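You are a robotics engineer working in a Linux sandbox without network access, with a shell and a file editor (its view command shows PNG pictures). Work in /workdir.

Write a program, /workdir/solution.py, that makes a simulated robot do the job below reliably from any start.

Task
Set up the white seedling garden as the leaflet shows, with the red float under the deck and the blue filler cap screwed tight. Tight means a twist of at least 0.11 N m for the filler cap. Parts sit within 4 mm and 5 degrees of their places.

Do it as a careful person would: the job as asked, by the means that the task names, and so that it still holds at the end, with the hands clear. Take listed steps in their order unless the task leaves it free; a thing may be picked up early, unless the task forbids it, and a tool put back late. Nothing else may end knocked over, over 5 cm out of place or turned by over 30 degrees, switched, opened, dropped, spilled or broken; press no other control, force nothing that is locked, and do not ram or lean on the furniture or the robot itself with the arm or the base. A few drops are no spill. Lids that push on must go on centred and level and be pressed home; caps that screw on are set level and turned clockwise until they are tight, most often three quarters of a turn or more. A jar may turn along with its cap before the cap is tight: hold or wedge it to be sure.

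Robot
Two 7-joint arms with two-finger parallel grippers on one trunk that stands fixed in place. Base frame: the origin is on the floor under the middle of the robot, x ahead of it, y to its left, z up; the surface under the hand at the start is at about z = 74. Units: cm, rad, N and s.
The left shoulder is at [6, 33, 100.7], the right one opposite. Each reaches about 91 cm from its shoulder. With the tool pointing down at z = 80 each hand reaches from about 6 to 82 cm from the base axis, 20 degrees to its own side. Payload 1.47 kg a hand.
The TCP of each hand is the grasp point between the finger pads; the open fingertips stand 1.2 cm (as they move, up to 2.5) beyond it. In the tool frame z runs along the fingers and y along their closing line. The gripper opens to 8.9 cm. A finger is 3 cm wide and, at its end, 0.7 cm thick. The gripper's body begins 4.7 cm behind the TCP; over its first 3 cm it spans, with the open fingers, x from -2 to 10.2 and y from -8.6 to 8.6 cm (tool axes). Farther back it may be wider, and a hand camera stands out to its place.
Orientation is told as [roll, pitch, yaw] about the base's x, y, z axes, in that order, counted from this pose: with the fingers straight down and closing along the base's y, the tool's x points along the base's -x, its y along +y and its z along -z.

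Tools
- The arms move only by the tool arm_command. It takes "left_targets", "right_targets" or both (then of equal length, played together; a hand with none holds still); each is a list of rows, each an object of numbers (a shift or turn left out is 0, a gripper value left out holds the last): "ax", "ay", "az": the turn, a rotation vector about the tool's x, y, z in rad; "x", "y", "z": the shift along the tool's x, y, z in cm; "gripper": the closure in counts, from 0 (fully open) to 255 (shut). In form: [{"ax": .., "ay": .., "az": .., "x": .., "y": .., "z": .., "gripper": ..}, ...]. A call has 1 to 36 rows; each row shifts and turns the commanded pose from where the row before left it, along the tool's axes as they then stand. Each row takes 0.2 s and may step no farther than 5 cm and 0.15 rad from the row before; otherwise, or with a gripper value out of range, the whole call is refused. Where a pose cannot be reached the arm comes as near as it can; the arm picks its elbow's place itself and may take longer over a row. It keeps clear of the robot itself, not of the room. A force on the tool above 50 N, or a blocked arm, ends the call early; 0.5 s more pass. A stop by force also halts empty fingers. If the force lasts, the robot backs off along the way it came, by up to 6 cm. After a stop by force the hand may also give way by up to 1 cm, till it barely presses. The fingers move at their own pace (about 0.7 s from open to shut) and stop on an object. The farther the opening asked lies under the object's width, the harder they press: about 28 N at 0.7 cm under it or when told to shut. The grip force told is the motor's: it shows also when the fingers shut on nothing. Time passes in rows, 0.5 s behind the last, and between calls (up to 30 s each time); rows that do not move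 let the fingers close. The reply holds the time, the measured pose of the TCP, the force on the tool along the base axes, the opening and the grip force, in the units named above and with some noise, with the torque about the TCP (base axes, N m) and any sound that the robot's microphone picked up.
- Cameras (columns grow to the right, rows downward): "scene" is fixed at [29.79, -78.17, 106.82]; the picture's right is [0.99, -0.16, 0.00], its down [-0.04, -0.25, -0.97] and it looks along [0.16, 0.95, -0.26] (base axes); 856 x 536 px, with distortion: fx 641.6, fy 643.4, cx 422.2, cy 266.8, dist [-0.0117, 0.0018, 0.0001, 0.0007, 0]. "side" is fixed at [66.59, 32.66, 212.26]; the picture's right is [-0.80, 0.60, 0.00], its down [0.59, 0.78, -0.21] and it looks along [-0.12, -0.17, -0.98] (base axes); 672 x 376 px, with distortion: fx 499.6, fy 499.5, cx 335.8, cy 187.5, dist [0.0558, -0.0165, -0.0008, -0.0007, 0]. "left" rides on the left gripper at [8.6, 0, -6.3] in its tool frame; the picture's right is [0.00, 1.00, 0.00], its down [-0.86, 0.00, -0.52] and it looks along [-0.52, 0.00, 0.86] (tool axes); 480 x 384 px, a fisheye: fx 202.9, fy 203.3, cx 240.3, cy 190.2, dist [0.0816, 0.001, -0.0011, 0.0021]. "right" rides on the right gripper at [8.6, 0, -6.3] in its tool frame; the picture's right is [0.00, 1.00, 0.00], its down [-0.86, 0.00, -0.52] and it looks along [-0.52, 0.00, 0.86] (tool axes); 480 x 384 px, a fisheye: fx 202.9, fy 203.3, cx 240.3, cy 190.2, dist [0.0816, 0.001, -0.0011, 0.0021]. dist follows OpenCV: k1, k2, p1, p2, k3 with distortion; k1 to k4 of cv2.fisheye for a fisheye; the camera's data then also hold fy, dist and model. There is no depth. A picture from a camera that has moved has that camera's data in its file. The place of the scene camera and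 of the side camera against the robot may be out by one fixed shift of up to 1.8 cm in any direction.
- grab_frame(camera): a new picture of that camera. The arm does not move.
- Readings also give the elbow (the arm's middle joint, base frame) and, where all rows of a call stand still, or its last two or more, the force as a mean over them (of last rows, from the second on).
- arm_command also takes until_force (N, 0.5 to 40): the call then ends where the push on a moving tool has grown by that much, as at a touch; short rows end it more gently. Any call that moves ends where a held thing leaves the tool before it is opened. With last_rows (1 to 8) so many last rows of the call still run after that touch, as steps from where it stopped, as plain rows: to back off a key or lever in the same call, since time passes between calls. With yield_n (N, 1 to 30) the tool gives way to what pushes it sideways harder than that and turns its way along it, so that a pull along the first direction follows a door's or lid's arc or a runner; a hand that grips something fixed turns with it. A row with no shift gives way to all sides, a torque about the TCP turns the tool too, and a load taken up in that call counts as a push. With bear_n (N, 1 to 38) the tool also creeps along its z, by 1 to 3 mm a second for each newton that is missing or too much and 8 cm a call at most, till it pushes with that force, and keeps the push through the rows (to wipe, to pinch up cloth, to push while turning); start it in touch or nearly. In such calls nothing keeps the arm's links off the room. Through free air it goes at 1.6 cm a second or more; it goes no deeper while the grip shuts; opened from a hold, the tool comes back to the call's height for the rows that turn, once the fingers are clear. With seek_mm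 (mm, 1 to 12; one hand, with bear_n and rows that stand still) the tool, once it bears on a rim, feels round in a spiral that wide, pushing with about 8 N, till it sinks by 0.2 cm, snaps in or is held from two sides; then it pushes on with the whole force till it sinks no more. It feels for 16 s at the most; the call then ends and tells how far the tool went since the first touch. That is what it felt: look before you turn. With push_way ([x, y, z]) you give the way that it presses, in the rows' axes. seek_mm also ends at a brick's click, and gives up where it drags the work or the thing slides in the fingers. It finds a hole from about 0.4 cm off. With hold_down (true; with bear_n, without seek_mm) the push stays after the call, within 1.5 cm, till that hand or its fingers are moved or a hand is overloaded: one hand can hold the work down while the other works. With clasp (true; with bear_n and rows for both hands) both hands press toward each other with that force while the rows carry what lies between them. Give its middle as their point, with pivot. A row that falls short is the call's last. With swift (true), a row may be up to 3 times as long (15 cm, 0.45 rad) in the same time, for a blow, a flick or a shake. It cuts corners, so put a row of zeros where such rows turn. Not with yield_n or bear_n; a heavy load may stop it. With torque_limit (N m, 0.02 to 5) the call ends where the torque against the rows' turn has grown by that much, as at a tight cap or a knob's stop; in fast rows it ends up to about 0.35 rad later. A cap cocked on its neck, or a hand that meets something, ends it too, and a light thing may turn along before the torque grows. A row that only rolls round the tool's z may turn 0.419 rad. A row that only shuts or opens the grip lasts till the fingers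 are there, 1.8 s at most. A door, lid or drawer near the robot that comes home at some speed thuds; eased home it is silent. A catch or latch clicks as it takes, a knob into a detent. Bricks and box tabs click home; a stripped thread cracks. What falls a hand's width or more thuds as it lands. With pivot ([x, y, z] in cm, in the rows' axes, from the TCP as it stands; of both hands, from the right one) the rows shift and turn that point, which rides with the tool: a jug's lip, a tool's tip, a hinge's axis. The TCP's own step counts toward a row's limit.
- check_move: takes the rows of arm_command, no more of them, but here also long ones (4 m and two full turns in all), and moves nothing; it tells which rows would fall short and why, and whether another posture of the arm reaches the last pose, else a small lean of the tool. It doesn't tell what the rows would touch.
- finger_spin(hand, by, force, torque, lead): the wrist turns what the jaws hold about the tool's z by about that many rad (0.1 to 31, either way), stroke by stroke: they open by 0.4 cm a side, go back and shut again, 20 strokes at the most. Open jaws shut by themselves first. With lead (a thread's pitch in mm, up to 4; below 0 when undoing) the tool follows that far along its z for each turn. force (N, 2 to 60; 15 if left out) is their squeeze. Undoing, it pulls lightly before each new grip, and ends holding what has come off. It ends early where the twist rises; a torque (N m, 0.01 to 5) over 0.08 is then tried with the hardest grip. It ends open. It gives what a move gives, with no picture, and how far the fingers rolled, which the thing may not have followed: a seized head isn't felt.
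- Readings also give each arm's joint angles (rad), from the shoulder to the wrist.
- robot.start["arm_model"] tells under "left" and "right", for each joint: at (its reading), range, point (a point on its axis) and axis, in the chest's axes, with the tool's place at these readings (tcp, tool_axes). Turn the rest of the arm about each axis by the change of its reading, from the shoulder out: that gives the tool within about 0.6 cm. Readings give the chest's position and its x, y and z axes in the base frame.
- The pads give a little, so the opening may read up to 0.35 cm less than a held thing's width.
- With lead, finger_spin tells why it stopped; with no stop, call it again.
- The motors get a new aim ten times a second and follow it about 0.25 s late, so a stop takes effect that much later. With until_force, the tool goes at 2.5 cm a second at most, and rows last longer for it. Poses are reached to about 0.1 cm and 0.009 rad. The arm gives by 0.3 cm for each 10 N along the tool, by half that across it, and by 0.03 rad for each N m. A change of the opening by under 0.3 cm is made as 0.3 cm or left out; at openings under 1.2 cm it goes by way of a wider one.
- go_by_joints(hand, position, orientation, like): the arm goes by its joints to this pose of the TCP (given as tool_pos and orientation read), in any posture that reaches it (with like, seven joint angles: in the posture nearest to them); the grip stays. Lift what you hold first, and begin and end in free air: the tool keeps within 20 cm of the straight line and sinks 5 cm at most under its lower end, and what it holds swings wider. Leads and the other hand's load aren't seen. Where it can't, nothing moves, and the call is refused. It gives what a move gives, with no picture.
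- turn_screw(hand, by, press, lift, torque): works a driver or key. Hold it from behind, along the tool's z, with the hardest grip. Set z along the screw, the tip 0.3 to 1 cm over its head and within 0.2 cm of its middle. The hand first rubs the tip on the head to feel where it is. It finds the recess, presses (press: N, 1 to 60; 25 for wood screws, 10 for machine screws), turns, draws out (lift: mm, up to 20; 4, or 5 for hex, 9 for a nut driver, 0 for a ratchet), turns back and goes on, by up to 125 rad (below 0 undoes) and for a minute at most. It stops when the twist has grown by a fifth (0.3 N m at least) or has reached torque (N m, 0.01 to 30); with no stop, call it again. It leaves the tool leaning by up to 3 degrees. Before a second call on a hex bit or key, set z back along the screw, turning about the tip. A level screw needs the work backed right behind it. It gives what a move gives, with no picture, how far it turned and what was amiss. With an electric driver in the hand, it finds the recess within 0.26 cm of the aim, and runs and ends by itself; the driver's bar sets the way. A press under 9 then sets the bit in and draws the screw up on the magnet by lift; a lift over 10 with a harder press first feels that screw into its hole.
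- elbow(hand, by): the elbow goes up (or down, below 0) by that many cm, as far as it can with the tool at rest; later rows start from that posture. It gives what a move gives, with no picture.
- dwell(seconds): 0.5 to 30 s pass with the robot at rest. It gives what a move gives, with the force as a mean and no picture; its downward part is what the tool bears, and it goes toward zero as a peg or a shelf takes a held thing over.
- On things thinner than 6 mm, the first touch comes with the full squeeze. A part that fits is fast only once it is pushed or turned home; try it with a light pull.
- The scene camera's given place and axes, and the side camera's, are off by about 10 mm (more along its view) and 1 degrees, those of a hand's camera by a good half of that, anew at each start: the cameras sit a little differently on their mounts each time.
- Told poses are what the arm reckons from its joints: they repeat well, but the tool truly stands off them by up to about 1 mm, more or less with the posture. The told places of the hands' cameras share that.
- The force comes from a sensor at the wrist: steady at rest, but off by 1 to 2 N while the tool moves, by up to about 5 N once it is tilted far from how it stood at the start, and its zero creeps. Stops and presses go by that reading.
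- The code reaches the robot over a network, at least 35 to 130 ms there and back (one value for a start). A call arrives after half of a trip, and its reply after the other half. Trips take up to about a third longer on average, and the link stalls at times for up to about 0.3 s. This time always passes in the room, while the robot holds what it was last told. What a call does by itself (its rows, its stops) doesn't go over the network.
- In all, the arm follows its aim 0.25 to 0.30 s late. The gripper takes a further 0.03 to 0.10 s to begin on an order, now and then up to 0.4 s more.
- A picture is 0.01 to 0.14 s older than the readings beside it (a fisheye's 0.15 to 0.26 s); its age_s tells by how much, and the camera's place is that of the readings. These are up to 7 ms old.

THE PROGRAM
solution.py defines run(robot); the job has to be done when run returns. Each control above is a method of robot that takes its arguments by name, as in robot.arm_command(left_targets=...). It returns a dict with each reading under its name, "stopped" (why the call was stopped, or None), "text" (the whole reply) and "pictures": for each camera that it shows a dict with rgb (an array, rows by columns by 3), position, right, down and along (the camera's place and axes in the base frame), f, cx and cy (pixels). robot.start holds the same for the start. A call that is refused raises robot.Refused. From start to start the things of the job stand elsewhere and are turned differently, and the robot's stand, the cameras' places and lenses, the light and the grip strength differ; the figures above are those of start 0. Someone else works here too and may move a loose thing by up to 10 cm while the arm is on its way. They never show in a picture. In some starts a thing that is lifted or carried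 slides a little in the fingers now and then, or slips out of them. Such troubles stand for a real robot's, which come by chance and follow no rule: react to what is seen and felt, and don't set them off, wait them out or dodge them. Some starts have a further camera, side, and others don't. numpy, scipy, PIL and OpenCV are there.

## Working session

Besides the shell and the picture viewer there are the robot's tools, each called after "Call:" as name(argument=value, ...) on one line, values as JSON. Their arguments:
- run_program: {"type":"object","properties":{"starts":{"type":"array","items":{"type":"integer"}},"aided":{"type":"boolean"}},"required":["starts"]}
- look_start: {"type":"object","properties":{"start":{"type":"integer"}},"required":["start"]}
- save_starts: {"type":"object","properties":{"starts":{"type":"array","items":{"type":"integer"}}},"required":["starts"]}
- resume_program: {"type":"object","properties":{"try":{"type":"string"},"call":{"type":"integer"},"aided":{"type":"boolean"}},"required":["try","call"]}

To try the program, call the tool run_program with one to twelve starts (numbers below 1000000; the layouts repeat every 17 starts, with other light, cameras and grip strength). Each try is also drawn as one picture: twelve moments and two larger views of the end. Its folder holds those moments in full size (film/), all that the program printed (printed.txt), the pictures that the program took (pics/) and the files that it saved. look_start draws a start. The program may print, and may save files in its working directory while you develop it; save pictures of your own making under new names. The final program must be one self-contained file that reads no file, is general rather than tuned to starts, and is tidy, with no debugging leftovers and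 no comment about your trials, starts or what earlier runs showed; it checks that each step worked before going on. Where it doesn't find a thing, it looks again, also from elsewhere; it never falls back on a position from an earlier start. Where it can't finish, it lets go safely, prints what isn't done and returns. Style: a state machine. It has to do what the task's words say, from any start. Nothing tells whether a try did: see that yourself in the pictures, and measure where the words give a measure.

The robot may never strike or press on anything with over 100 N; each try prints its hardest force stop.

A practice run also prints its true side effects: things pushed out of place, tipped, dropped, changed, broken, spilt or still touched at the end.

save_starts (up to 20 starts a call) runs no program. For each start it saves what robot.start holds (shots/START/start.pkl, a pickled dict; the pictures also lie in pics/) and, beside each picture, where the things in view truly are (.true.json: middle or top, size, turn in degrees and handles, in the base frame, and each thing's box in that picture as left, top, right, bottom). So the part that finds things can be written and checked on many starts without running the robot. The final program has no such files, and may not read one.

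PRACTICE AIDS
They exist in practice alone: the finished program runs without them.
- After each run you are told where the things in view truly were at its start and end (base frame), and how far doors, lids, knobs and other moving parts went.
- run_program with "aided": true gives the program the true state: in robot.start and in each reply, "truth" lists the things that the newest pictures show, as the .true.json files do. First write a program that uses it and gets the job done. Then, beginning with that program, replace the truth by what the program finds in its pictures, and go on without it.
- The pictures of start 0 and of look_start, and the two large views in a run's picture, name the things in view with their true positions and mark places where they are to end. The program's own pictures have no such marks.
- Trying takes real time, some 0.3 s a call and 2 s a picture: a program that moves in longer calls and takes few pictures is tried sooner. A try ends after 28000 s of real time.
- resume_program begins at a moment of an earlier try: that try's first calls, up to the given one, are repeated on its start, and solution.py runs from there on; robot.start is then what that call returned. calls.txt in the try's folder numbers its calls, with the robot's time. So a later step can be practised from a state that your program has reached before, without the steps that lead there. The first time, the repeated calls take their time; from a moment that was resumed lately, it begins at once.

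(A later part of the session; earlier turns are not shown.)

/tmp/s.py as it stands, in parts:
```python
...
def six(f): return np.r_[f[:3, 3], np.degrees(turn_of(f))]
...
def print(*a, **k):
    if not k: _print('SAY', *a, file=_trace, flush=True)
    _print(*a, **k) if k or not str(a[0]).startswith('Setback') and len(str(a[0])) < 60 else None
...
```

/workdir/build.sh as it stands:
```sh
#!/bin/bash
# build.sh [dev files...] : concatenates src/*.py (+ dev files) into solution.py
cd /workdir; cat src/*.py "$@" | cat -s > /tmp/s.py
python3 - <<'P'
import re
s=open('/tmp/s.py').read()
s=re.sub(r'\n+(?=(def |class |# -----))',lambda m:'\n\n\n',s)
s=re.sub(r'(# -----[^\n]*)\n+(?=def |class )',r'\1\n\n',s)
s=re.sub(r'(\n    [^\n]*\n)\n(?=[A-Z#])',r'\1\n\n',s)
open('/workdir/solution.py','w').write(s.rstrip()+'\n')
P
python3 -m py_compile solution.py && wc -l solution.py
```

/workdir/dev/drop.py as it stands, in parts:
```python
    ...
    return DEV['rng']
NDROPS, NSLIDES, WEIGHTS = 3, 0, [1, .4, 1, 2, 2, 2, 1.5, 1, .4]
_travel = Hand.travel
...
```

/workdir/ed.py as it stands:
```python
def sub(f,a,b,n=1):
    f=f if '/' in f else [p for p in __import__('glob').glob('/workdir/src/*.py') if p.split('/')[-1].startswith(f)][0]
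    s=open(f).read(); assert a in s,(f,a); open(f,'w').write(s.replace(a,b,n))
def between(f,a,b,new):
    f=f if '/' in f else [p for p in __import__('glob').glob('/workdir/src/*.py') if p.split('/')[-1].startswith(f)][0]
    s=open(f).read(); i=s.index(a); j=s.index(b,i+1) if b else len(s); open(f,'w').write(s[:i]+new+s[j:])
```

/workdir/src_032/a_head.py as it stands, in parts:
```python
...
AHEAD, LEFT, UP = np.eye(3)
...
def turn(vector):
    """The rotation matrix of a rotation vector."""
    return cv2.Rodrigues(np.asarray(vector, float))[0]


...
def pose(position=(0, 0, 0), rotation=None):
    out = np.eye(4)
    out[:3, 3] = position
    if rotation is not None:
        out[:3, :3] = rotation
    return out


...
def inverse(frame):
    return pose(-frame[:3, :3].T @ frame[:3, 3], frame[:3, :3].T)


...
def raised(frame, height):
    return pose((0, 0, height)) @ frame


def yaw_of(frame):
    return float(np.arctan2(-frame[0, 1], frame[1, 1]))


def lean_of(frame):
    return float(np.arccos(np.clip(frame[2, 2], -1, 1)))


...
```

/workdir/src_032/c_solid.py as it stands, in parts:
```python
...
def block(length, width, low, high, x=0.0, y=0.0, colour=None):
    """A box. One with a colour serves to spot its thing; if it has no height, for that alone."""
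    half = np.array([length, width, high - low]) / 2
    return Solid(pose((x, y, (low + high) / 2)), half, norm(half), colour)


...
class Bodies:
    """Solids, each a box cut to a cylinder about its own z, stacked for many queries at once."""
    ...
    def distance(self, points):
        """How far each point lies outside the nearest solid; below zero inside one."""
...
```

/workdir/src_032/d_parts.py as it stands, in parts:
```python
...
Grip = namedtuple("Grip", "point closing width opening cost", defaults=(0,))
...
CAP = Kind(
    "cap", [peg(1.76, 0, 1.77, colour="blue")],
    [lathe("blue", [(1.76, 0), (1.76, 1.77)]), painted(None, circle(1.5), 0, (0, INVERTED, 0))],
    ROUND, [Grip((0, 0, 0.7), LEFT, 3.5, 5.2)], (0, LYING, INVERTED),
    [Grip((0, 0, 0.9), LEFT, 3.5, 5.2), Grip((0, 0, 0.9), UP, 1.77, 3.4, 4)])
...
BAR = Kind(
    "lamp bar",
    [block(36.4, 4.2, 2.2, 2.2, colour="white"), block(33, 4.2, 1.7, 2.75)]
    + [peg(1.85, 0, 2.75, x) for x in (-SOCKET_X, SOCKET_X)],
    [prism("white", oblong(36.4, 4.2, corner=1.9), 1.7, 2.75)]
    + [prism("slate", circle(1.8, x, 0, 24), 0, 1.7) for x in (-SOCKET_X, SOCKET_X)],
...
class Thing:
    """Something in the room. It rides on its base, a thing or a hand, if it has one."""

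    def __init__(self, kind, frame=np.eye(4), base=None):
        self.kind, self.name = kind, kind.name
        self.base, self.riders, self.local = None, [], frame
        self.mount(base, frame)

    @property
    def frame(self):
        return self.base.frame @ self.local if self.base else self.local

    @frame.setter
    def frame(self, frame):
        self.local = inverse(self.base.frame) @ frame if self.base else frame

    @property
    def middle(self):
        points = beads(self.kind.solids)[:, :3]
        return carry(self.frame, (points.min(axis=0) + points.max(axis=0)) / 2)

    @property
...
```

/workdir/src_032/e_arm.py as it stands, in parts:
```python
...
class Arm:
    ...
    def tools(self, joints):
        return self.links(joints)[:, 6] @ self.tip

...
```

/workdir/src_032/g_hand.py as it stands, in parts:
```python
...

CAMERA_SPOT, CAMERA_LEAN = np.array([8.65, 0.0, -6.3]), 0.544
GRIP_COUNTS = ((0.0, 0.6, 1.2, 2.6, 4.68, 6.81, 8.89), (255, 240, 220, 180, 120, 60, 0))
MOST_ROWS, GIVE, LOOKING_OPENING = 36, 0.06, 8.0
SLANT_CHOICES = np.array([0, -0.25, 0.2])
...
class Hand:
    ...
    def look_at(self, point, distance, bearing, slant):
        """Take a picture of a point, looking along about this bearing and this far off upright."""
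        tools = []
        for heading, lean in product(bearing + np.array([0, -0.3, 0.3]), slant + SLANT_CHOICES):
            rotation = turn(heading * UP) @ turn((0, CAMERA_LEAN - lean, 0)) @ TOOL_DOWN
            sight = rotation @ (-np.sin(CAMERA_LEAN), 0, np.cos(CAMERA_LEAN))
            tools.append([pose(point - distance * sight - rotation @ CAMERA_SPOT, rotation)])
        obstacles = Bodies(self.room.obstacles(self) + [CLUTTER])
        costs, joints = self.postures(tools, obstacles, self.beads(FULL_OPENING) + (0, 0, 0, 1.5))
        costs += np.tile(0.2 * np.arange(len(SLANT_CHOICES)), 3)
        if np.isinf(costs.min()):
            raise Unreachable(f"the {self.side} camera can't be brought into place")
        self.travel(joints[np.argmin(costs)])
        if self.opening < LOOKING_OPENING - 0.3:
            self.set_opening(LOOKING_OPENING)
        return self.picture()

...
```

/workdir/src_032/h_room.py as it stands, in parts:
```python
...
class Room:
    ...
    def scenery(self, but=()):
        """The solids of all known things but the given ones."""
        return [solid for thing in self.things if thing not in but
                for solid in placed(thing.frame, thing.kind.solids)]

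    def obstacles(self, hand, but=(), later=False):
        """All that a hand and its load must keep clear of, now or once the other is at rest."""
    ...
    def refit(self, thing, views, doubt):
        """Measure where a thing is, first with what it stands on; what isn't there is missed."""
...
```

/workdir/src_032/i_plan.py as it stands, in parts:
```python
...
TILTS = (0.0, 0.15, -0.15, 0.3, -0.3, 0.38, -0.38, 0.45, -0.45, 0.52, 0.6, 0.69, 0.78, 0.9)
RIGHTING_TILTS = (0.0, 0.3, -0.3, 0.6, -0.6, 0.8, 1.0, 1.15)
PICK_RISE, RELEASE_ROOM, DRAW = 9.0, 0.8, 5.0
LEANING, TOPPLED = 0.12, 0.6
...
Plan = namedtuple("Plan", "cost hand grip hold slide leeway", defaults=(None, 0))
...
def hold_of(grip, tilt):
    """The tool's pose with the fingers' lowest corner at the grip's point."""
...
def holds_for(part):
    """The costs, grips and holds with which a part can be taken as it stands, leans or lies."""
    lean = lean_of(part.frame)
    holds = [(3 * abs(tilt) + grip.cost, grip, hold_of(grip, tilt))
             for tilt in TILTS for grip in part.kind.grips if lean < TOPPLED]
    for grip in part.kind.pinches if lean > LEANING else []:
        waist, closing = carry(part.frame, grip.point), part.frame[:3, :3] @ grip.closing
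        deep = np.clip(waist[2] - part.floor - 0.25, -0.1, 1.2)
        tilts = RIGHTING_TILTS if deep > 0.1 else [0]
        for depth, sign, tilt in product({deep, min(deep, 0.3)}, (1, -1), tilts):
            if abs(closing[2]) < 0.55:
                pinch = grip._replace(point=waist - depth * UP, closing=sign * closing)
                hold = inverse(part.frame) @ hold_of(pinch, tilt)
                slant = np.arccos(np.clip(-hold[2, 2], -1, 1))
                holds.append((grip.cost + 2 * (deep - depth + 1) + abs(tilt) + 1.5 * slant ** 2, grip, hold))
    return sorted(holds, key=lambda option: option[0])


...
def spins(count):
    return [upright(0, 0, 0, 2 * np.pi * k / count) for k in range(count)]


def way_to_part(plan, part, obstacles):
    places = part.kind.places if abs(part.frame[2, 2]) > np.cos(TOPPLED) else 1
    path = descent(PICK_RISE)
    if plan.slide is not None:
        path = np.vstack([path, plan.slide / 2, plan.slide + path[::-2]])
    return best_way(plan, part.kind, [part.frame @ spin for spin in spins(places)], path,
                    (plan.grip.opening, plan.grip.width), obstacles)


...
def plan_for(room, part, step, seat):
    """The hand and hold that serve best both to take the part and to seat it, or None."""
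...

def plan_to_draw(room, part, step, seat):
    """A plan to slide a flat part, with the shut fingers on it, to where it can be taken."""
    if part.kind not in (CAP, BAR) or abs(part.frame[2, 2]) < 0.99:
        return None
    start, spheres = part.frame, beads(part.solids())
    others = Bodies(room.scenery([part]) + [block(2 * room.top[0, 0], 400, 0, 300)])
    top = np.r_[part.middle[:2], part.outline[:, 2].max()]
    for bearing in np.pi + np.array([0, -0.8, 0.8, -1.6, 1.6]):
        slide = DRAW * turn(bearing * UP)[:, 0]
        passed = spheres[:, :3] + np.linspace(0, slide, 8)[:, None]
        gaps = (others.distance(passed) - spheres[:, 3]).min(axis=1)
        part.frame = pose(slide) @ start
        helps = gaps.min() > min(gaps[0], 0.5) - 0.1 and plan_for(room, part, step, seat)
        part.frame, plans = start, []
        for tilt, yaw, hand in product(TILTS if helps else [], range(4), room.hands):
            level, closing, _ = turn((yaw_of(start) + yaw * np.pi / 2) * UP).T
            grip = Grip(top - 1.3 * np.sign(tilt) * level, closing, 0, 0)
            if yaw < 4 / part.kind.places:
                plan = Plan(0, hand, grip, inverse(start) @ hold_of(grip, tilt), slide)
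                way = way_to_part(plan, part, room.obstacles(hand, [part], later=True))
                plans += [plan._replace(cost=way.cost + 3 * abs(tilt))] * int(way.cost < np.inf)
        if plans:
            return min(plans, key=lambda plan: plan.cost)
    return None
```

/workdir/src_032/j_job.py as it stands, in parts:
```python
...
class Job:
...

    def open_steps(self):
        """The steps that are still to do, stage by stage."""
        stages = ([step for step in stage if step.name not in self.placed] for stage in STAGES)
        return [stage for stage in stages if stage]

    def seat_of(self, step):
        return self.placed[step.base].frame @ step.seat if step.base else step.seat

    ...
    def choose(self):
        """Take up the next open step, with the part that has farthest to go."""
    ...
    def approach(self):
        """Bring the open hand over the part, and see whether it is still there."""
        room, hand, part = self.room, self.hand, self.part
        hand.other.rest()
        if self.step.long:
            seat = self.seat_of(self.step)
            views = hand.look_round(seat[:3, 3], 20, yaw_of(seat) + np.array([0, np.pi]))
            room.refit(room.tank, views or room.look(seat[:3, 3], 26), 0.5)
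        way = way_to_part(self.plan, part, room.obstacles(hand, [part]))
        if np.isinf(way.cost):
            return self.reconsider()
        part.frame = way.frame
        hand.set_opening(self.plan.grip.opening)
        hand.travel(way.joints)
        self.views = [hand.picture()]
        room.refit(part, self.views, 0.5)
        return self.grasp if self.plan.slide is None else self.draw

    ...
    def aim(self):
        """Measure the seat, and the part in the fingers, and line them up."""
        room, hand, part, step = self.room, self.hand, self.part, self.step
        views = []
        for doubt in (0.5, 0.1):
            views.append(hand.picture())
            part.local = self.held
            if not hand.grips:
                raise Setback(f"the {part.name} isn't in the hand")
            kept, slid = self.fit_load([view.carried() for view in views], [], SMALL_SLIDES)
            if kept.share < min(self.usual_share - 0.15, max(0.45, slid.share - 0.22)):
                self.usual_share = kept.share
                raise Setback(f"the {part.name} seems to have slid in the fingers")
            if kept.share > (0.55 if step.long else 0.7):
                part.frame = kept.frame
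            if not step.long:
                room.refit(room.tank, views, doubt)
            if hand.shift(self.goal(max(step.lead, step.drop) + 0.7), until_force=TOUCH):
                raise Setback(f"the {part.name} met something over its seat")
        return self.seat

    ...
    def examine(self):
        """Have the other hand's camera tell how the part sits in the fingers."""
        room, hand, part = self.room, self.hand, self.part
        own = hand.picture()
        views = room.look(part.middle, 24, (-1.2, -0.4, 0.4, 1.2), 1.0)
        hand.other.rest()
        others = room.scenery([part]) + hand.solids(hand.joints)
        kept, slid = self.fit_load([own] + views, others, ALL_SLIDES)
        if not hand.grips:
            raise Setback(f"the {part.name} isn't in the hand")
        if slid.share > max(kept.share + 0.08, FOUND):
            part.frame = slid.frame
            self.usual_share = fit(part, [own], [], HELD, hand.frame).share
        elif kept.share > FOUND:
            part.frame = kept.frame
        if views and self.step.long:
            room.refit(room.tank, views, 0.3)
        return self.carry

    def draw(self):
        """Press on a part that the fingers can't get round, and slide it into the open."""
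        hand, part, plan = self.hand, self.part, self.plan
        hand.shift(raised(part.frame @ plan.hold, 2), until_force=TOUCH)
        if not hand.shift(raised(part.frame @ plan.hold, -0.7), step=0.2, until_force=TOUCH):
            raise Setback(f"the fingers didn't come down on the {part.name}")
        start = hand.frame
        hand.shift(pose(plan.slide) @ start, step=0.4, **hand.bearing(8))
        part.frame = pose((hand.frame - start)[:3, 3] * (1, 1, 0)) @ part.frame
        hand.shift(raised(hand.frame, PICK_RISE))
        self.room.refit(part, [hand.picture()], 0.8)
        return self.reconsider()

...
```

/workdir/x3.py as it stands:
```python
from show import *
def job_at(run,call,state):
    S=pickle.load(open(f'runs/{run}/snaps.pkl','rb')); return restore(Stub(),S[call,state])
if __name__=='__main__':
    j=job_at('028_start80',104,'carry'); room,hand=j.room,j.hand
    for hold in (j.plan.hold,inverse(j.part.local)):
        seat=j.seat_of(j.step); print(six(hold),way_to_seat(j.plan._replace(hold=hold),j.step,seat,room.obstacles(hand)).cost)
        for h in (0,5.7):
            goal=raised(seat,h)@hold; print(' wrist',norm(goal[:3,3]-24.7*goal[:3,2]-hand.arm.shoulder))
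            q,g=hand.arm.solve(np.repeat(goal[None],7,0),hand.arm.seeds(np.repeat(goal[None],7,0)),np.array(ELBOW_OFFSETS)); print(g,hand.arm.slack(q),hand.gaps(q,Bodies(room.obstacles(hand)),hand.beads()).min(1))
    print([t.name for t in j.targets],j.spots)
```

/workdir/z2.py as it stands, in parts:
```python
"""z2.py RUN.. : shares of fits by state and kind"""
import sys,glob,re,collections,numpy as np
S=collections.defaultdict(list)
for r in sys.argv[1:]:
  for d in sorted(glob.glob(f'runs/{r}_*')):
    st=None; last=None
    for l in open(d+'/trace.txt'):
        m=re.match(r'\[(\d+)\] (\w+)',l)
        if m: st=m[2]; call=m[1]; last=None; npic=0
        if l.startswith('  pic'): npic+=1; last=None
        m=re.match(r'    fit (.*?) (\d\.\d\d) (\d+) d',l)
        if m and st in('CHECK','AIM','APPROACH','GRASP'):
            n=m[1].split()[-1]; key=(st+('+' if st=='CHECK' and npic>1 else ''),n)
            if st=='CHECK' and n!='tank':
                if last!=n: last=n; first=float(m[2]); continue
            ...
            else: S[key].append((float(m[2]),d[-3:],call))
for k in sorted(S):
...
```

```bash
cd /workdir && sed -i 's/st=None; last=None/st=None; last=None; npic=0/' z2.py; python3 z2.py 030 032
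```

```text
('AIM', 'bar') 43 med 0.76 0.22@114:734 0.23@114:751 0.24@114:751 0.26@t97:717
('AIM', 'cap') 40 med 0.87 0.75@100:147 0.77@104:146 0.78@116:145 0.79@120:145
('AIM', 'cup') 131 med 0.66 0.45@t91:307 0.48@101:409 0.48@119:258 0.49@119:258
('AIM', 'deck') 40 med 0.63 0.51@104:106 0.52@114:108 0.54@118:107 0.55@117:108
('AIM', 'dome') 121 med 0.61 0.32@123:488 0.48@116:462 0.48@116:462 0.48@124:417
('AIM', 'float') 40 med 0.85 0.65@118:65 0.67@101:89 0.73@123:66 0.73@124:64
('AIM', 'marker') 124 med 0.83 0.61@104:556 0.66@119:555 0.69@118:657 0.71@104:556
('AIM', 'plug') 122 med 0.74 0.52@116:367 0.55@113:341 0.55@113:417 0.56@113:328
('AIM', 'post') 83 med 0.70 0.47@118:729 0.48@118:729 0.49@104:650 0.50@104:628
('AIM', 'tank') 653 med 0.79 0.60@113:148 0.60@123:148 0.62@104:650 0.62@113:148
('APPROACH', 'bar') 21 med 0.96 0.94@119:675 0.95@117:910 0.95@121:671 0.95@t91:727
('APPROACH', 'cap') 22 med 0.91 0.83@t91:129 0.84@115:129 0.85@104:126 0.86@116:128
('APPROACH', 'cup') 61 med 0.75 0.68@100:400 0.68@114:244 0.68@120:392 0.69@105:213
('APPROACH', 'deck') 21 med 0.83 0.79@104:82 0.81@116:84 0.81@117:83 0.82@113:84
('APPROACH', 'dome') 63 med 0.77 0.67@101:624 0.69@124:398 0.69@t91:437 0.70@114:468
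('APPROACH', 'float') 20 med 0.88 0.81@119:46 0.81@121:46 0.82@100:46 0.82@113:46
('APPROACH', 'marker') 60 med 0.90 0.80@122:626 0.81@120:730 0.82@116:608 0.82@118:670
('APPROACH', 'plug') 61 med 0.76 0.69@123:308 0.70@105:316 0.70@124:298 0.71@113:308
('APPROACH', 'post') 40 med 0.70 0.49@104:606 0.58@124:599 0.59@114:675 0.60@105:624
('APPROACH', 'rack') 100 med 0.72 0.59@104:539 0.61@104:606 0.65@t97:606 0.66@114:675
('APPROACH', 'tank') 42 med 0.71 0.60@114:710 0.63@104:698 0.64@t97:676 0.65@113:719
('CHECK', 'cup') 40 med 0.65 0.58@116:243 0.58@116:280 0.60@105:243 0.61@115:252
('CHECK', 'dome') 40 med 0.72 0.58@113:499 0.63@114:498 0.63@117:670 0.65@123:435
('CHECK', 'marker') 40 med 0.85 0.69@114:600 0.71@116:606 0.72@114:569 0.73@t91:570
('CHECK', 'plug') 40 med 0.62 0.45@113:350 0.47@124:359 0.50@105:375 0.54@103:500
('CHECK', 'post') 20 med 0.70 0.51@104:661 0.54@103:775 0.58@100:837 0.59@113:682
('CHECK', 'tank') 360 med 0.82 0.57@104:196 0.60@104:73 0.61@104:661 0.64@104:733
('CHECK+', 'bar') 20 med 0.51 0.42@104:733 0.43@114:762 0.44@105:730 0.44@118:811
('CHECK+', 'cap') 20 med 0.92 0.88@104:196 0.88@119:200 0.89@100:391 0.89@116:205
('CHECK+', 'cup') 74 med 0.74 0.66@113:299 0.66@114:331 0.67@116:243 0.67@t91:251
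('CHECK+', 'deck') 20 med 0.84 0.76@118:118 0.76@119:118 0.76@121:118 0.77@t91:120
('CHECK+', 'dome') 122 med 0.66 0.56@114:762 0.57@101:866 0.57@103:846 0.57@113:538
('CHECK+', 'float') 40 med 0.82 0.54@t97:728 0.64@120:871 0.65@103:846 0.67@114:762
('CHECK+', 'marker') 80 med 0.78 0.62@100:909 0.62@104:733 0.63@100:909 0.63@101:866
('CHECK+', 'plug') 68 med 0.69 0.56@116:404 0.58@116:404 0.60@124:389 0.61@t91:428
('CHECK+', 'post') 80 med 0.78 0.58@123:683 0.65@114:701 0.67@104:689 0.67@113:710
('CHECK+', 'tank') 195 med 0.75 0.52@t97:728 0.53@105:730 0.54@114:762 0.54@t91:786
('CHECK+gap', 'bar') 20 med 0.00 -0.01@103:846 -0.01@120:871 -0.01@122:769 -0.01@124:723
('CHECK+gap', 'cap') 20 med 0.00 -0.02@100:391 -0.01@120:351 -0.01@t97:200 -0.01@105:204
('CHECK+gap', 'cup') 74 med 0.00 -0.06@113:299 -0.05@122:310 -0.04@114:331 -0.03@103:431
('CHECK+gap', 'deck') 20 med -0.01 -0.01@100:119 -0.01@101:142 -0.01@103:118 -0.01@105:119
('CHECK+gap', 'dome') 122 med -0.02 -0.11@115:753 -0.10@115:753 -0.10@t91:786 -0.08@122:769
('CHECK+gap', 'float') 40 med -0.01 -0.15@t97:728 -0.13@119:710 -0.13@t91:786 -0.12@101:866
('CHECK+gap', 'marker') 80 med -0.01 -0.13@114:762 -0.12@114:762 -0.12@115:753 -0.10@100:909
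('CHECK+gap', 'plug') 68 med -0.01 -0.12@103:530 -0.08@100:592 -0.08@114:426 -0.07@113:426
('CHECK+gap', 'post') 80 med -0.01 -0.11@113:710 -0.09@t91:718 -0.09@t98:719 -0.08@104:733
('CHECKgap', 'cup') 40 med -0.10 -0.18@115:252 -0.17@105:243 -0.17@116:243 -0.17@t91:251
('CHECKgap', 'dome') 40 med -0.06 -0.25@113:499 -0.11@118:567 -0.10@t91:468 -0.10@117:670
('CHECKgap', 'marker') 40 med -0.01 -0.07@115:556 -0.06@119:566 -0.05@103:673 -0.05@114:569
('CHECKgap', 'plug') 40 med -0.05 -0.19@t98:384 -0.19@103:500 -0.18@104:363 -0.18@105:375
('CHECKgap', 'post') 20 med -0.03 -0.11@113:682 -0.11@t91:690 -0.09@103:775 -0.05@100:837
('GRASP', 'bar') 40 med 0.93 0.86@124:679 0.89@119:686 0.89@123:703 0.90@121:681
('GRASP', 'cap') 40 med 0.92 0.87@t91:134 0.88@104:130 0.88@104:130 0.88@115:134
('GRASP', 'cup') 121 med 0.73 0.41@114:214 0.60@114:248 0.63@114:248 0.65@117:407
('GRASP', 'deck') 41 med 0.82 0.44@122:93 0.76@104:92 0.77@116:94 0.79@104:92
('GRASP', 'dome') 125 med 0.72 0.43@116:417 0.53@t98:464 0.62@t91:441 0.63@118:542
('GRASP', 'float') 40 med 0.87 0.83@105:50 0.83@t91:51 0.84@104:50 0.84@113:51
('GRASP', 'marker') 120 med 0.90 0.78@120:734 0.79@120:734 0.80@118:674 0.80@118:674
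('GRASP', 'plug') 122 med 0.79 0.64@117:577 0.64@123:312 0.69@101:467 0.69@123:312
('GRASP', 'post') 80 med 0.69 0.54@104:610 0.58@104:610 0.58@114:644 0.59@105:628
('GRASP', 'rack') 200 med 0.72 0.56@104:543 0.58@104:543 0.64@104:610 0.65@116:581
```

```bash
cd /workdir && python3 - <<'P'
from ed import *
sub('i','''        tilts = RIGHTING_TILTS if deep > 0.1 else [0]
        for depth, sign, tilt in product({deep, min(deep, 0.3)}, (1, -1), tilts):
''','''        for depth, sign, tilt in product({deep, min(deep, 0.3)}, (1, -1), RIGHTING_TILTS):
''')
sub('i','PICK_RISE, RELEASE_ROOM, DRAW = 9.0, 0.8, 5.0','PICK_RISE, RELEASE_ROOM, DRAWS_BY = 9.0, 0.8, (5.0, 10.0, 16.0)')
between('i','def plan_to_draw(',None,'''def plan_to_draw(room, part, step, seat):
    """A plan to slide a flat or fallen part, under the shut fingers, to where it can be taken."""
    if part.kind not in (CAP, BAR) and lean_of(part.frame) < TOPPLED:
        return None
    start, outline = part.frame, part.outline[::5]
    others = Bodies(room.scenery([part]) + [block(2 * room.top[0, 0] + 4, 400, 0, 300)])
    top = np.r_[part.middle[:2], outline[:, 2].max()]
    for length, bearing in product(DRAWS_BY, np.pi + np.array([0, -0.5, 0.5, -1, 1, -1.6, 1.6])):
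        slide = length * turn(bearing * UP)[:, 0]
        gaps = others.distance(outline + np.linspace(0, slide, 12)[:, None]).min(axis=1)
        part.frame = pose(slide) @ start
        helps = gaps.min() > min(gaps[0], 0.5) - 0.2 and plan_for(room, part, step, seat)
        part.frame, plans = start, []
        for tilt, yaw, hand in product(TILTS if helps else [], range(4), room.hands):
            level, closing, _ = turn((yaw_of(start) + yaw * np.pi / 2) * UP).T
            grip = Grip(top - 1.3 * np.sign(tilt) * level, closing, 0, 0)
            plan = Plan(0, hand, grip, inverse(start) @ hold_of(grip, tilt), slide)
            if yaw < 4 / likenesses(part):
                way = way_to_part(plan, part, room.obstacles(hand, [part], later=True))
                plans += [plan._replace(cost=way.cost + 3 * abs(tilt))] * int(way.cost < np.inf)
        if plans:
            return min(plans, key=lambda plan: plan.cost)
    return None
''')
sub('i','''def way_to_part(plan, part, obstacles):
    places = part.kind.places if abs(part.frame[2, 2]) > np.cos(TOPPLED) else 1
    path''','''def likenesses(part):
    """In how many ways a hand can come at the part with one hold."""
    return part.kind.places if abs(part.frame[2, 2]) > np.cos(TOPPLED) else 1


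def way_to_part(plan, part, obstacles):
    path''')
sub('i','for spin in spins(places)], path,\n                    (plan','for spin in spins(likenesses(part))], path,\n                    (plan')
sub('j','raised(part.frame @ plan.hold, -0.7), step=0.2','raised(part.frame @ plan.hold, -2), step=0.2')
P
cat > z3.py <<'P'
from x3 import *
import time
j=job_at(sys.argv[1],int(sys.argv[2]),'choose'); room=j.room
t=time.time(); r=j.choose(); print(r.__name__,time.time()-t)
if j.plan: print(j.step.name,j.step.base,j.plan.cost,j.hand.side,six(j.part.frame),six(j.part.frame@j.plan.hold),j.plan.slide,j.plan.grip)
P
grep -n "CHOOSE" runs/031_start110/trace.txt | tail -1; python3 z3.py 031_start110 786
```

```text
1039:[786] CHOOSE t=1212
approach 6.8348388671875
purple marker deck 1.0810755560618899 right [ 57.08 -26.57  74.14  -0.89  90.     0.89] [  59.38  -26.52   76.7   128.53 -126.02   -0.  ] [-10.   0.   0.] Grip(point=array([ 59.38, -26.52,  74.27]), closing=array([-1.  , -0.02,  0.  ]), width=0, opening=0, cost=0)
```

```bash
cd /workdir && cat resume.py; python3 resume.py 031_start110 786 choose; ./build.sh dev/log.py dev/resume.py
```

```text
"""resume.py RUN CALL [STATE] -> dev/resume.py holding that snapshot"""
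import sys,pickle,zlib,base64,glob
S=pickle.load(open(glob.glob(f'runs/{sys.argv[1]}*')[0]+'/snaps.pkl','rb'))
k=[k for k in S if k[0]==int(sys.argv[2]) and (len(sys.argv)<4 or k[1]==sys.argv[3])][0]
open('dev/resume.py','w').write(f"RESUME = {base64.b64encode(zlib.compress(pickle.dumps((k,S[k]))))!r}\n"); print(k)
(786, 'choose')
2189 solution.py
```

Call:
resume_program(try="031_start110", call=786, aided=true)

```text
start 110: the program ran to its end; ended at 1725 s after 346 calls; force stops 0; side effects: none; picture: runs/033_start110/film.png
truly, at the start (base frame, cm): garden tank middle [64.6, -6.9, 77.5], turned -91.0 degrees; level float middle [46.4, -31.0, 78.1], turned 65.0 degrees; garden deck middle [42.3, -5.5, 75.1], turned -90.0 degrees; net cup middle [46.4, 18.4, 76.5], turned 6.0 degrees; seedling plug middle [45.0, 25.2, 76.6], turned 8.0 degrees; clear dome middle [42.7, 36.8, 76.3], turned -149.0 degrees; kale marker middle [57.0, -34.5, 77.5], turned -89.0 degrees; net cup middle [62.3, 21.5, 76.5], turned -140.0 degrees; seedling plug middle [39.1, 26.4, 76.6], turned -36.0 degrees; clear dome middle [78.3, 28.5, 76.3], turned 18.0 degrees; basil marker middle [62.0, -34.4, 77.5], turned -89.0 degrees; net cup middle [51.5, 42.6, 76.5], turned -88.0 degrees; seedling plug middle [58.0, 34.1, 76.6], turned 71.0 degrees; clear dome middle [84.3, 37.8, 76.3], turned -96.0 degrees; chard marker middle [52.0, -34.5, 77.5], turned -89.0 degrees; lamp post middle [68.5, -31.5, 83.5], turned -89.0 degrees
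truly, at the end (base frame, cm): garden tank middle [64.6, -6.9, 77.5], turned -91.0 degrees; level float middle [65.9, 5.3, 78.7], turned 49.0 degrees; garden deck middle [64.7, -6.8, 81.1], turned -91.0 degrees; net cup middle [65.8, -6.8, 79.2], turned 15.0 degrees; seedling plug middle [66.0, 0.0, 79.7], turned -3.0 degrees; clear dome middle [65.9, 0.0, 83.1], turned 103.0 degrees; kale marker middle [60.9, 0.0, 83.0], turned -91.0 degrees; net cup middle [66.0, 0.0, 79.2], turned -151.0 degrees; seedling plug middle [65.9, -6.8, 79.7], turned 37.0 degrees; clear dome middle [65.7, -6.8, 83.1], turned -12.0 degrees; basil marker middle [60.9, -6.8, 83.0], turned 89.0 degrees; net cup middle [65.9, -13.6, 79.2], turned 126.0 degrees; seedling plug middle [65.9, -13.6, 79.7], turned 164.0 degrees; clear dome middle [65.8, -13.5, 83.1], turned -144.0 degrees; chard marker middle [60.8, -13.6, 83.0], turned -91.0 degrees; lamp post middle [64.4, -23.2, 85.5], turned -76.0 degrees
The garden is set up.
```

```bash
cd /workdir && awk '/RELEASE/{print; exit} {print}' runs/033_start110/trace.txt | grep -v "^  go\|^  pic" | cut -c1-150 | head -70
```

```text
[786] CHOOSE t=1212
[786] APPROACH t=1212 purple marker [ 57.08 -26.57] right cost 1.1 tilt 1.57 DRAW
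  arm  [60.68,-13.61,92.84] m[-0.05  0.04  0.03] F [-1.5,0.8,-0.5] T [-0.1,-0.23,0.02] w 0.0 g 22.3 el -27.7 7.2s 
    fit purple marker 0.75 66 d [ 0.01 -0.04  0.   -0.    0.   -0.03] e [-0.1 -0.1  0. ]
[790] DRAW t=1223
  arm {'until_force': 4.0} [59.4,-26.53,78.69] m[ 0.01  0.03 -0.01] F [-1.1,1.0,0.0] T [-0.14,-0.16,0.02] w 0.0 g 22.0 el -30.62 3.6s 
  arm {'until_force': 4.0} [59.39,-26.55,76.75] m[-0.    0.01  2.05] F [-1.4,0.7,0.0] T [-0.08,-0.22,0.02] w 0.0 g 22.5 el -30.51 3.0s stopped in row 
  arm {'bear_n': 8} [49.94,-26.45,76.71] m[ 0.55  0.1  -0.04] F [1.0,0.2,8.6] T [-0.09,-0.3,0.01] w 0.0 g 22.1 el -30.78 5.8s 
  arm  [49.56,-26.57,85.18] m[-0.38 -0.12 -0.53] F [-1.6,0.5,-0.3] T [-0.07,-0.24,0.01] w 0.0 g 23.0 el -31.91 1.3s 
    fit purple marker 0.75 67 d [ 0.08  0.    0.    0.    0.   -0.35] e [-0.1 -0.1  0. ]
[796] CHOOSE t=1238
[796] APPROACH t=1238 purple marker [ 47.72 -26.49] right cost 5.8 tilt 0.97
  arm  [49.59,-26.56,85.18] m[-0.35 -0.11 -0.53] F [-1.1,0.6,0.0] T [-0.08,-0.16,0.01] w 3.79 g 0.0 el -31.9 1.6s 
    fit purple marker 0.76 67 d [-0.04  0.04  0.   -0.   -0.    0.45] e [-0.1 -0.   0. ]
[801] GRASP t=1246
  arm  [52.01,-26.42,84.62] m[ 0.01 -0.05 -0.02] F [-1.0,0.2,-1.5] T [-0.05,0.02,0.06] w 3.79 g 0.0 el -12.61 1.1s 
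  arm {'until_force': 4.0} [52.02,-26.4,80.63] m[ 0.02 -0.03 -0.01] F [-1.1,-0.2,-1.5] T [0.01,0.0,0.02] w 3.79 g 0.1 el -12.1 2.2s 
    fit purple marker 0.76 133 d [-0.    0.02  0.    0.   -0.    0.02] e [-0.1  0.   0. ]
  arm {'until_force': 4.0} [52.04,-26.35,77.13] m[ 0.04  0.   -0.01] F [-1.0,0.0,-1.7] T [-0.02,0.03,0.05] w 3.79 g 0.0 el -12.1 2.3s 
    fit purple marker 0.76 199 d [ 0.   -0.01  0.    0.    0.   -0.02] e [-0.1 -0.   0. ]
  arm  [52.02,-26.34,77.13] m[ 0.01  0.02 -0.01] F [-0.9,0.2,-1.5] T [-0.03,0.05,0.06] w 3.79 g 0.2 el -12.0 1.0s 
  arm {'until_force': 2} [52.04,-26.36,76.88] m[ 0.02 -0.02  0.25] F [-1.9,-0.1,-0.9] T [0.0,-0.1,0.05] w 3.79 g 0.1 el -12.08 1.8s stopped in row 6 )
  arm  [52.04,-26.36,76.96] m[ 0.    0.   -0.02] F [-1.7,-0.1,-1.3] T [0.01,-0.09,0.04] w 3.79 g 0.0 el -12.08 0.9s 
  arm  [52.04,-26.36,76.97] m[ 0.    0.   -0.01] F [-1.5,0.1,-1.2] T [-0.02,-0.07,0.05] w 2.39 g 27.8 el -12.08 1.0s 
  arm  [51.98,-26.36,85.95] m[-0.06  0.   -0.02] F [-1.1,0.5,-1.8] T [-0.07,0.04,0.08] w 2.39 g 27.8 el -12.69 1.5s 
[813] CARRY t=1260
[820] AIM t=1272
    fit purple marker 0.66 40 d [-0.08 -0.01 -0.05  0.01 -0.17  0.  ] e [ 0.1 -0.  -0. ]
    best purple marker 0.67 42 d [-0.03 -0.    0.01  0.   -1.73  0.  ] lean 0.03 e [ 0.1 -0.  -0. ]
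    fit tank 0.55 164 d [ 0.33  0.25  0.    0.    0.   -0.04] e [0.3 0.2 0. ]
  arm {'until_force': 4.0} [58.26,-6.58,86.87] m[ 0.03  0.02 -0.09] F [-0.7,0.9,1.3] T [0.05,0.11,-0.12] w 2.39 g 28.1 el -23.92 1.9s 
    fit purple marker 0.66 80 d [-0.09  0.   -0.04 -0.01 -0.18  0.01] e [0.  0.  0.1]
    best purple marker 0.67 82 d [-0.08  0.01  0.01 -0.01 -0.92  0.  ] lean 0.02 e [0.1 0.  0.1]
    fit tank 0.42 243 d [-0.    0.02  0.    0.    0.    0.01] e [0.3 0.2 0. ]
  arm {'until_force': 4.0} [58.26,-6.56,86.9] m[ 0.03  0.02 -0.06] F [-0.7,0.9,1.2] T [0.06,0.09,-0.12] w 2.39 g 27.9 el -23.92 1.3s 
[826] SEAT t=1278
  arm {'until_force': 4.0} [58.3,-6.53,86.17] m[0.07 0.05 1.51] F [-0.8,0.9,1.4] T [0.06,0.03,-0.13] w 2.39 g 27.9 el -23.51 2.1s stopped in row 8 ): 
  arm {'bear_n': 5} [58.3,-6.52,86.16] m[ 0.    0.01 -0.01] F [-0.2,1.0,5.5] T [0.04,-0.1,-0.12] w 2.39 g 27.9 el -23.51 1.4s 
  arm  [58.27,-6.53,86.22] m[-0.03 -0.01  0.06] F [-0.1,0.9,1.0] T [0.06,0.1,-0.13] w 2.39 g 27.5 el -23.6 0.9s 
  arm  [58.29,-6.59,88.82] m[ 0.02 -0.06  0.06] F [-0.8,0.9,1.0] T [0.06,0.06,-0.12] w 2.39 g 28.2 el -24.81 1.9s 
[830] AIM t=1284
    fit purple marker 0.66 41 d [-0.05  0.01 -0.02 -0.02 -0.11  0.01] e [ 0. -0. -0.]
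    best purple marker 0.66 42 d [ 0.53  0.02  0.06 -0.03 -8.81  0.01] lean 0.15 e [ 0.  -0.  -0.1]
    fit tank 0.55 163 d [-0.01 -0.04  0.    0.    0.    0.04] e [0.3 0.2 0. ]
  arm {'until_force': 4.0} [58.36,-6.63,86.94] m[-0.01 -0.01 -0.02] F [-0.8,1.1,0.9] T [0.03,0.05,-0.16] w 2.39 g 27.2 el -24.0 1.7s 
    fit purple marker 0.63 77 d [-0.06  0.   -0.04 -0.   -0.14  0.01] e [-0.   0.  -0.1]
    best purple marker 0.63 78 d [ 0.04  0.   -0.03 -0.01 -1.42  0.01] lean 0.02 e [-0.   0.  -0.1]
    fit tank 0.46 260 d [0.   0.02 0.   0.   0.   0.02] e [0.3 0.2 0. ]
  arm {'until_force': 4.0} [58.35,-6.64,86.94] m[-0.02 -0.04 -0.02] F [-0.8,1.1,0.8] T [0.04,0.03,-0.15] w 2.39 g 28.0 el -24.0 1.2s 
[836] SEAT t=1289
  arm {'until_force': 4.0} [58.37,-6.62,86.17] m[-0.   -0.02  1.51] F [-0.4,0.9,2.0] T [0.07,0.13,-0.1] w 2.39 g 28.2 el -23.69 2.1s stopped in row 7 
  arm {'bear_n': 5} [58.41,-6.63,86.15] m[ 0.04 -0.01 -0.02] F [-1.2,0.3,5.3] T [0.02,0.08,-0.13] w 2.39 g 27.6 el -23.58 1.4s 
  arm  [58.33,-6.73,86.22] m[-0.08 -0.1   0.07] F [-0.6,0.7,0.9] T [0.07,0.07,-0.1] w 2.39 g 27.8 el -23.69 0.9s 
  arm  [58.37,-6.67,88.87] m[0.04 0.06 0.1 ] F [-0.6,0.8,0.8] T [0.06,0.05,-0.11] w 2.39 g 28.2 el -24.89 1.9s 
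[840] AIM t=1296
    fit purple marker 0.66 41 d [-0.05  0.03 -0.03 -0.04 -0.11  0.01] e [ 0.  0. -0.]
    best purple marker 0.66 42 d [ 0.51  0.03  0.04 -0.05 -8.41  0.01] lean 0.15 e [ 0.   0.  -0.1]
    fit tank 0.55 163 d [-0.01  0.02  0.    0.    0.   -0.03] e [0.3 0.2 0. ]
  arm {'until_force': 4.0} [58.06,-6.43,87.05] m[-0.01  0.15  0.09] F [-0.6,0.9,1.1] T [0.06,0.09,-0.11] w 2.39 g 28.0 el -24.1 1.7s 
    fit purple marker 0.65 80 d [-0.07  0.03 -0.02 -0.04 -0.14  0.01] e [ 0.  0. -0.]
    best purple marker 0.65 80 d [-0.06  0.03  0.01 -0.04 -0.69  0.01] lean 0.01 e [ 0.1  0.  -0. ]
    fit tank 0.43 246 d [-0.01 -0.02  0.    0.    0.    0.04] e [0.2 0.2 0. ]
  arm {'until_force': 4.0} [58.07,-6.45,87.06] m[0.01 0.15 0.1 ] F [-0.5,0.6,1.1] T [0.08,0.1,-0.09] w 2.39 g 27.8 el -24.1 1.3s 
[846] SEAT t=1301
  arm {'until_force': 4.0} [58.04,-6.59,85.94] m[-0.02  0.01  1.28] F [-0.8,0.0,0.8] T [0.07,0.02,-0.08] w 2.39 g 28.1 el -23.7 2.3s stopped in row 9 
  arm {'bear_n': 5} [58.08,-6.68,85.6] m[ 0.04 -0.09 -0.34] F [-1.1,-1.0,0.3] T [-0.07,0.06,-0.21] w 2.39 g 27.7 el -23.5 1.5s 
  arm  [58.07,-6.67,85.6] m[-0.01  0.01  0.  ] F [-0.9,-1.9,0.8] T [-0.07,0.05,-0.21] w 2.39 g 27.8 el -23.5 0.9s 
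  arm  [58.05,-6.55,88.8] m[-0.02  0.12  0.05] F [-0.4,0.8,0.3] T [0.06,0.0,-0.12] w 2.39 g 28.0 el -25.03 2.1s 
[850] EXAMINE t=1308
    fit purple marker 0.72 163 d [-0.05 -0.02 -0.06  0.01 -0.06 -0.02] e [-0.  0.  0.]
```

```bash
cd /workdir && awk '/EXAMINE/{p=1} /CHECK/{if(p) exit} p' runs/033_start110/trace.txt | grep -v "^  go\|^  pic\|best\|^  arm  " | cut -c1-130 | head -60; grep -c . runs/033_start110/trace.txt; grep -n "pic" runs/033_start110/trace.txt | sed -n 6,8p; python3 show.py 033_start110 5 6
```

```text
[850] EXAMINE t=1308
    fit purple marker 0.72 163 d [-0.05 -0.02 -0.06  0.01 -0.06 -0.02] e [-0.  0.  0.]
[859] CARRY t=1320
[860] AIM t=1324
    fit purple marker 0.65 41 d [-0.02  0.01  0.02 -0.02 -0.03  0.01] e [ 0.1 -0.   0. ]
    fit tank 0.57 171 d [ 0.02  0.01  0.    0.    0.   -0.02] e [0.3 0.2 0. ]
  arm {'until_force': 4.0} [58.26,-6.38,86.91] m[0.01 0.04 0.02] F [-0.7,0.8,1.1] T [0.06,0.08,-0.1] w 2.39 g 27.6 el -24.11 2.0s 
    fit purple marker 0.66 82 d [-0.03  0.02  0.04 -0.03 -0.04  0.01] e [ 0. -0.  0.]
    fit tank 0.45 254 d [-0.    0.01  0.    0.    0.    0.01] e [0.3 0.2 0. ]
  arm {'until_force': 4.0} [58.27,-6.41,86.92] m[0.02 0.   0.03] F [-0.7,0.6,1.2] T [0.08,0.09,-0.08] w 2.39 g 27.8 el -24.11 1.2s
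[866] SEAT t=1329
  arm {'until_force': 4.0} [58.33,-6.4,86.18] m[0.08 0.01 1.59] F [-0.6,1.0,1.5] T [0.07,0.05,-0.11] w 2.39 g 28.0 el -23.81 2.0s 
  arm {'bear_n': 5} [58.3,-6.39,86.16] m[-0.03  0.01 -0.02] F [-0.4,0.2,4.7] T [0.01,0.0,-0.14] w 2.39 g 28.0 el -23.71 1.5s 
[870] AIM t=1336
    fit purple marker 0.66 41 d [-0.    0.04  0.02 -0.06  0.01  0.02] e [ 0.1 -0.   0. ]
    fit tank 0.55 163 d [-0.01  0.    0.    0.    0.   -0.  ] e [0.3 0.2 0. ]
  arm {'until_force': 4.0} [58.28,-6.76,86.92] m[ 0.04 -0.05  0.03] F [-0.8,1.1,0.8] T [0.03,0.03,-0.14] w 2.39 g 27.6 el -24.28 1
    fit purple marker 0.66 82 d [-0.01  0.04  0.03 -0.06 -0.    0.01] e [0. 0. 0.]
    fit tank 0.44 253 d [-0.    0.01  0.    0.    0.    0.02] e [0.3 0.3 0. ]
  arm {'until_force': 4.0} [58.29,-6.77,86.94] m[ 0.05 -0.06  0.05] F [-0.7,1.4,0.8] T [0.01,0.04,-0.17] w 2.39 g 28.0 el -24.28 1
[876] SEAT t=1341
  arm {'until_force': 4.0} [58.3,-6.72,86.16] m[ 0.06 -0.01  1.57] F [-0.8,1.2,1.6] T [0.03,0.03,-0.13] w 2.39 g 28.2 el -23.89 2.
  arm {'bear_n': 5} [58.32,-6.71,86.13] m[ 0.02  0.01 -0.03] F [-1.9,0.6,5.8] T [-0.04,-0.05,-0.19] w 2.39 g 27.6 el -23.89 1.5s 
[880] AIM t=1347
    fit purple marker 0.66 42 d [-0.02  0.04  0.01 -0.05 -0.03  0.01] e [0.1 0.  0. ]
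    fit tank 0.54 158 d [ 0.01 -0.03  0.    0.    0.   -0.01] e [0.3 0.2 0. ]
  arm {'until_force': 4.0} [58.52,-6.58,86.95] m[-0.03  0.01  0.06] F [-0.6,1.1,1.1] T [0.03,0.08,-0.14] w 2.39 g 27.9 el -24.2 1.
    fit purple marker 0.67 82 d [-0.02  0.04  0.01 -0.06 -0.04  0.02] e [ 0.1  0.  -0. ]
    fit tank 0.51 288 d [-0.02  0.02  0.    0.    0.   -0.04] e [0.2 0.2 0. ]
  arm {'until_force': 4.0} [58.52,-6.58,86.96] m[-0.01 -0.01  0.07] F [-0.6,0.9,1.1] T [0.04,0.08,-0.12] w 2.39 g 28.0 el -24.2 1.
[886] SEAT t=1352
  arm {'until_force': 4.0} [58.57,-6.54,86.17] m[0.04 0.03 1.58] F [-0.8,1.5,1.6] T [0.01,0.05,-0.18] w 2.39 g 27.9 el -23.89 2.1s
  arm {'bear_n': 5} [58.6,-6.55,86.16] m[ 0.03 -0.01 -0.01] F [-1.6,1.0,4.6] T [0.0,0.01,-0.17] w 2.39 g 27.3 el -23.8 1.5s 
[890] AIM t=1359
    fit purple marker 0.66 42 d [-0.03  0.04  0.   -0.05 -0.05  0.01] e [ 0.1  0.  -0. ]
    fit tank 0.55 164 d [ 0.02  0.01  0.    0.    0.   -0.02] e [0.3 0.2 0. ]
  arm {'until_force': 4.0} [57.88,-6.48,86.93] m[-0.07  0.07  0.04] F [-0.7,1.6,0.8] T [0.0,0.05,-0.2] w 2.39 g 28.0 el -24.39 1.8
    fit purple marker 0.64 78 d [-0.03  0.04  0.02 -0.06 -0.04  0.01] e [ 0.1 -0.   0. ]
    fit tank 0.44 250 d [-0.    0.01  0.    0.    0.    0.  ] e [0.3 0.3 0. ]
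  arm {'until_force': 4.0} [57.93,-6.5,87.0] m[-0.02  0.04  0.11] F [-0.6,1.2,0.6] T [0.03,0.03,-0.15] w 2.39 g 27.7 el -24.48 1.3
[896] SEAT t=1364
  arm {'until_force': 4.0} [58.0,-6.62,85.9] m[ 0.05 -0.08  1.31] F [-0.8,0.4,1.1] T [0.02,0.07,-0.15] w 2.39 g 28.1 el -24.0 2.2s
  arm {'bear_n': 5} [58.0,-6.58,85.94] m[0.   0.04 0.04] F [-1.5,-1.5,5.2] T [-0.02,-0.04,-0.2] w 2.39 g 28.1 el -24.0 1.5s 
SAY Setback: the purple marker doesn't go in
[900] RECOVER t=1370
  arm {'until_force': 8} [57.98,-6.53,91.58] m[ 0.06 -0.02 -0.05] F [-0.8,1.0,1.0] T [0.04,0.07,-0.15] w 2.39 g 27.6 el -26.49 1.8
[901] EXAMINE t=1372
    fit purple marker 0.66 150 d [-0.02  0.03 -0.   -0.03  0.14  0.01] e [ 0.1  0.  -0. ]
[910] CARRY t=1384
[913] PUT_DOWN t=1395
  arm {'until_force': 4.0} [37.95,-5.54,77.0] m[ 0.01 -0.03  0.94] F [-1.4,1.0,1.1] T [-0.03,-0.13,-0.06] w 2.39 g 27.8 el -25.98 
[918] CHOOSE t=1402
[918] SEARCH t=1402
    find purple marker lean 1.6 z 74 0.87[37.5 -5.6] 0.70[42.1 -5.6]
    PIN purple marker True [39.82 -5.54 74.14] lean 1.57  e [-0.1  0.1  0. ]
[938] CHOOSE t=1439
[938] APPROACH t=1439 purple marker [37.52 -5.55] right cost 5.0 tilt 0.77
    fit purple marker 0.91 81 d [-0.03 -0.01  0.   -0.   -0.    0.31] e [-0.1  0.   0. ]
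[943] GRASP t=1452
  arm {'until_force': 4.0} [42.07,-5.48,80.5] m[ 0.    0.05 -0.05] F [-1.0,-0.4,-1.8] T [0.02,0.11,0.0] w 3.79 g 0.1 el -28.2 2.5s
487
43:  pic 5
48:  pic 6
59:  pic 7
```

View /workdir/v/a.png

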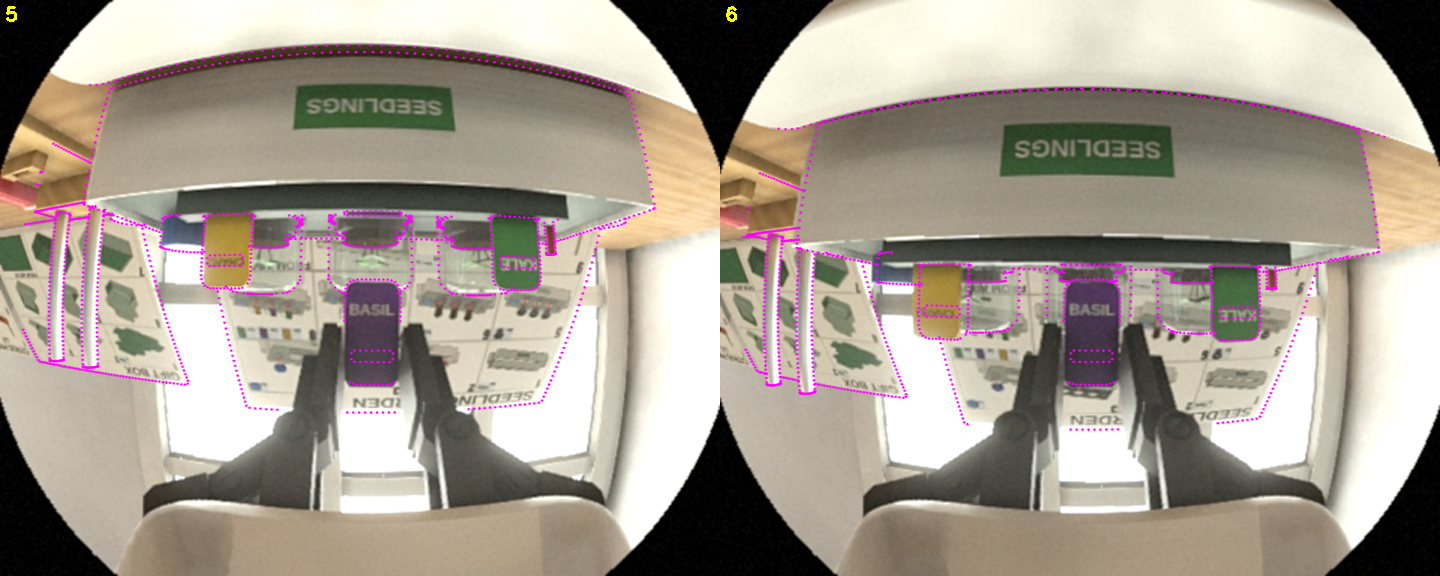

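```bash
cd /workdir && python3 - <<'P'
from ed import *
sub('i','''                slant = np.arccos(np.clip(-hold[2, 2], -1, 1))
                holds.append((grip.cost + 2 * (deep - depth + 1) + abs(tilt) + 1.5 * slant ** 2, grip, hold))
''','''                slant = 1.5 * np.arccos(np.clip(-hold[2, 2], -1, 1)) ** 2 + 2 * max(0, -hold[2, 0])
                holds.append((grip.cost + 2 * (deep - depth + 1) + abs(tilt) + slant, grip, hold))
''')
sub('j','''    def open_steps(self):''','''    @property
    def blind(self):
        """Whether the held part hides its base from the hand's camera, or that looks too flat."""
        return self.step.long or self.plan.hold[2, :3] @ CAMERA_SIGHT > -0.4

    def open_steps(self):''')
sub('j','''        if self.step.long:
            seat = self.seat_of(self.step)
''','''        if self.blind and self.step.base and self.plan.slide is None:
            seat = self.seat_of(self.step)
''')
sub('j','''            if not step.long:
                room.refit(room.tank, views, doubt)''','''            if not self.blind:
                room.refit(room.tank, views, doubt)''')
sub('j','if views and self.step.long:','if views and self.blind:')
sub('g','CAMERA_SPOT, CAMERA_LEAN = np.array([8.65, 0.0, -6.3]), 0.544\n','CAMERA_SPOT, CAMERA_LEAN = np.array([8.65, 0.0, -6.3]), 0.544\nCAMERA_SIGHT = turn((0, -CAMERA_LEAN, 0)) @ UP\n')
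sub('g','''            sight = rotation @ (-np.sin(CAMERA_LEAN), 0, np.cos(CAMERA_LEAN))
            tools.append([pose(point - distance * sight - rotation @ CAMERA_SPOT, rotation)])
''','''            tools.append([pose(point - rotation @ (CAMERA_SPOT + distance * CAMERA_SIGHT), rotation)])
''')
sub('dev/drop.py','NDROPS, NSLIDES, WEIGHTS = 3, 0, [1, .4, 1, 2, 2, 2, 1.5, 1, .4]','NDROPS, NSLIDES, WEIGHTS = 2, 0, [1.5, 1, 1.3, .6, .6, .6, 2, 2, 1.3]')
P
python3 -c "
from off import *
print(CAMERA_SIGHT)"; ./build.sh dev/log.py dev/drop.py
```

```text
[-0.52  0.    0.86]
2246 solution.py
```

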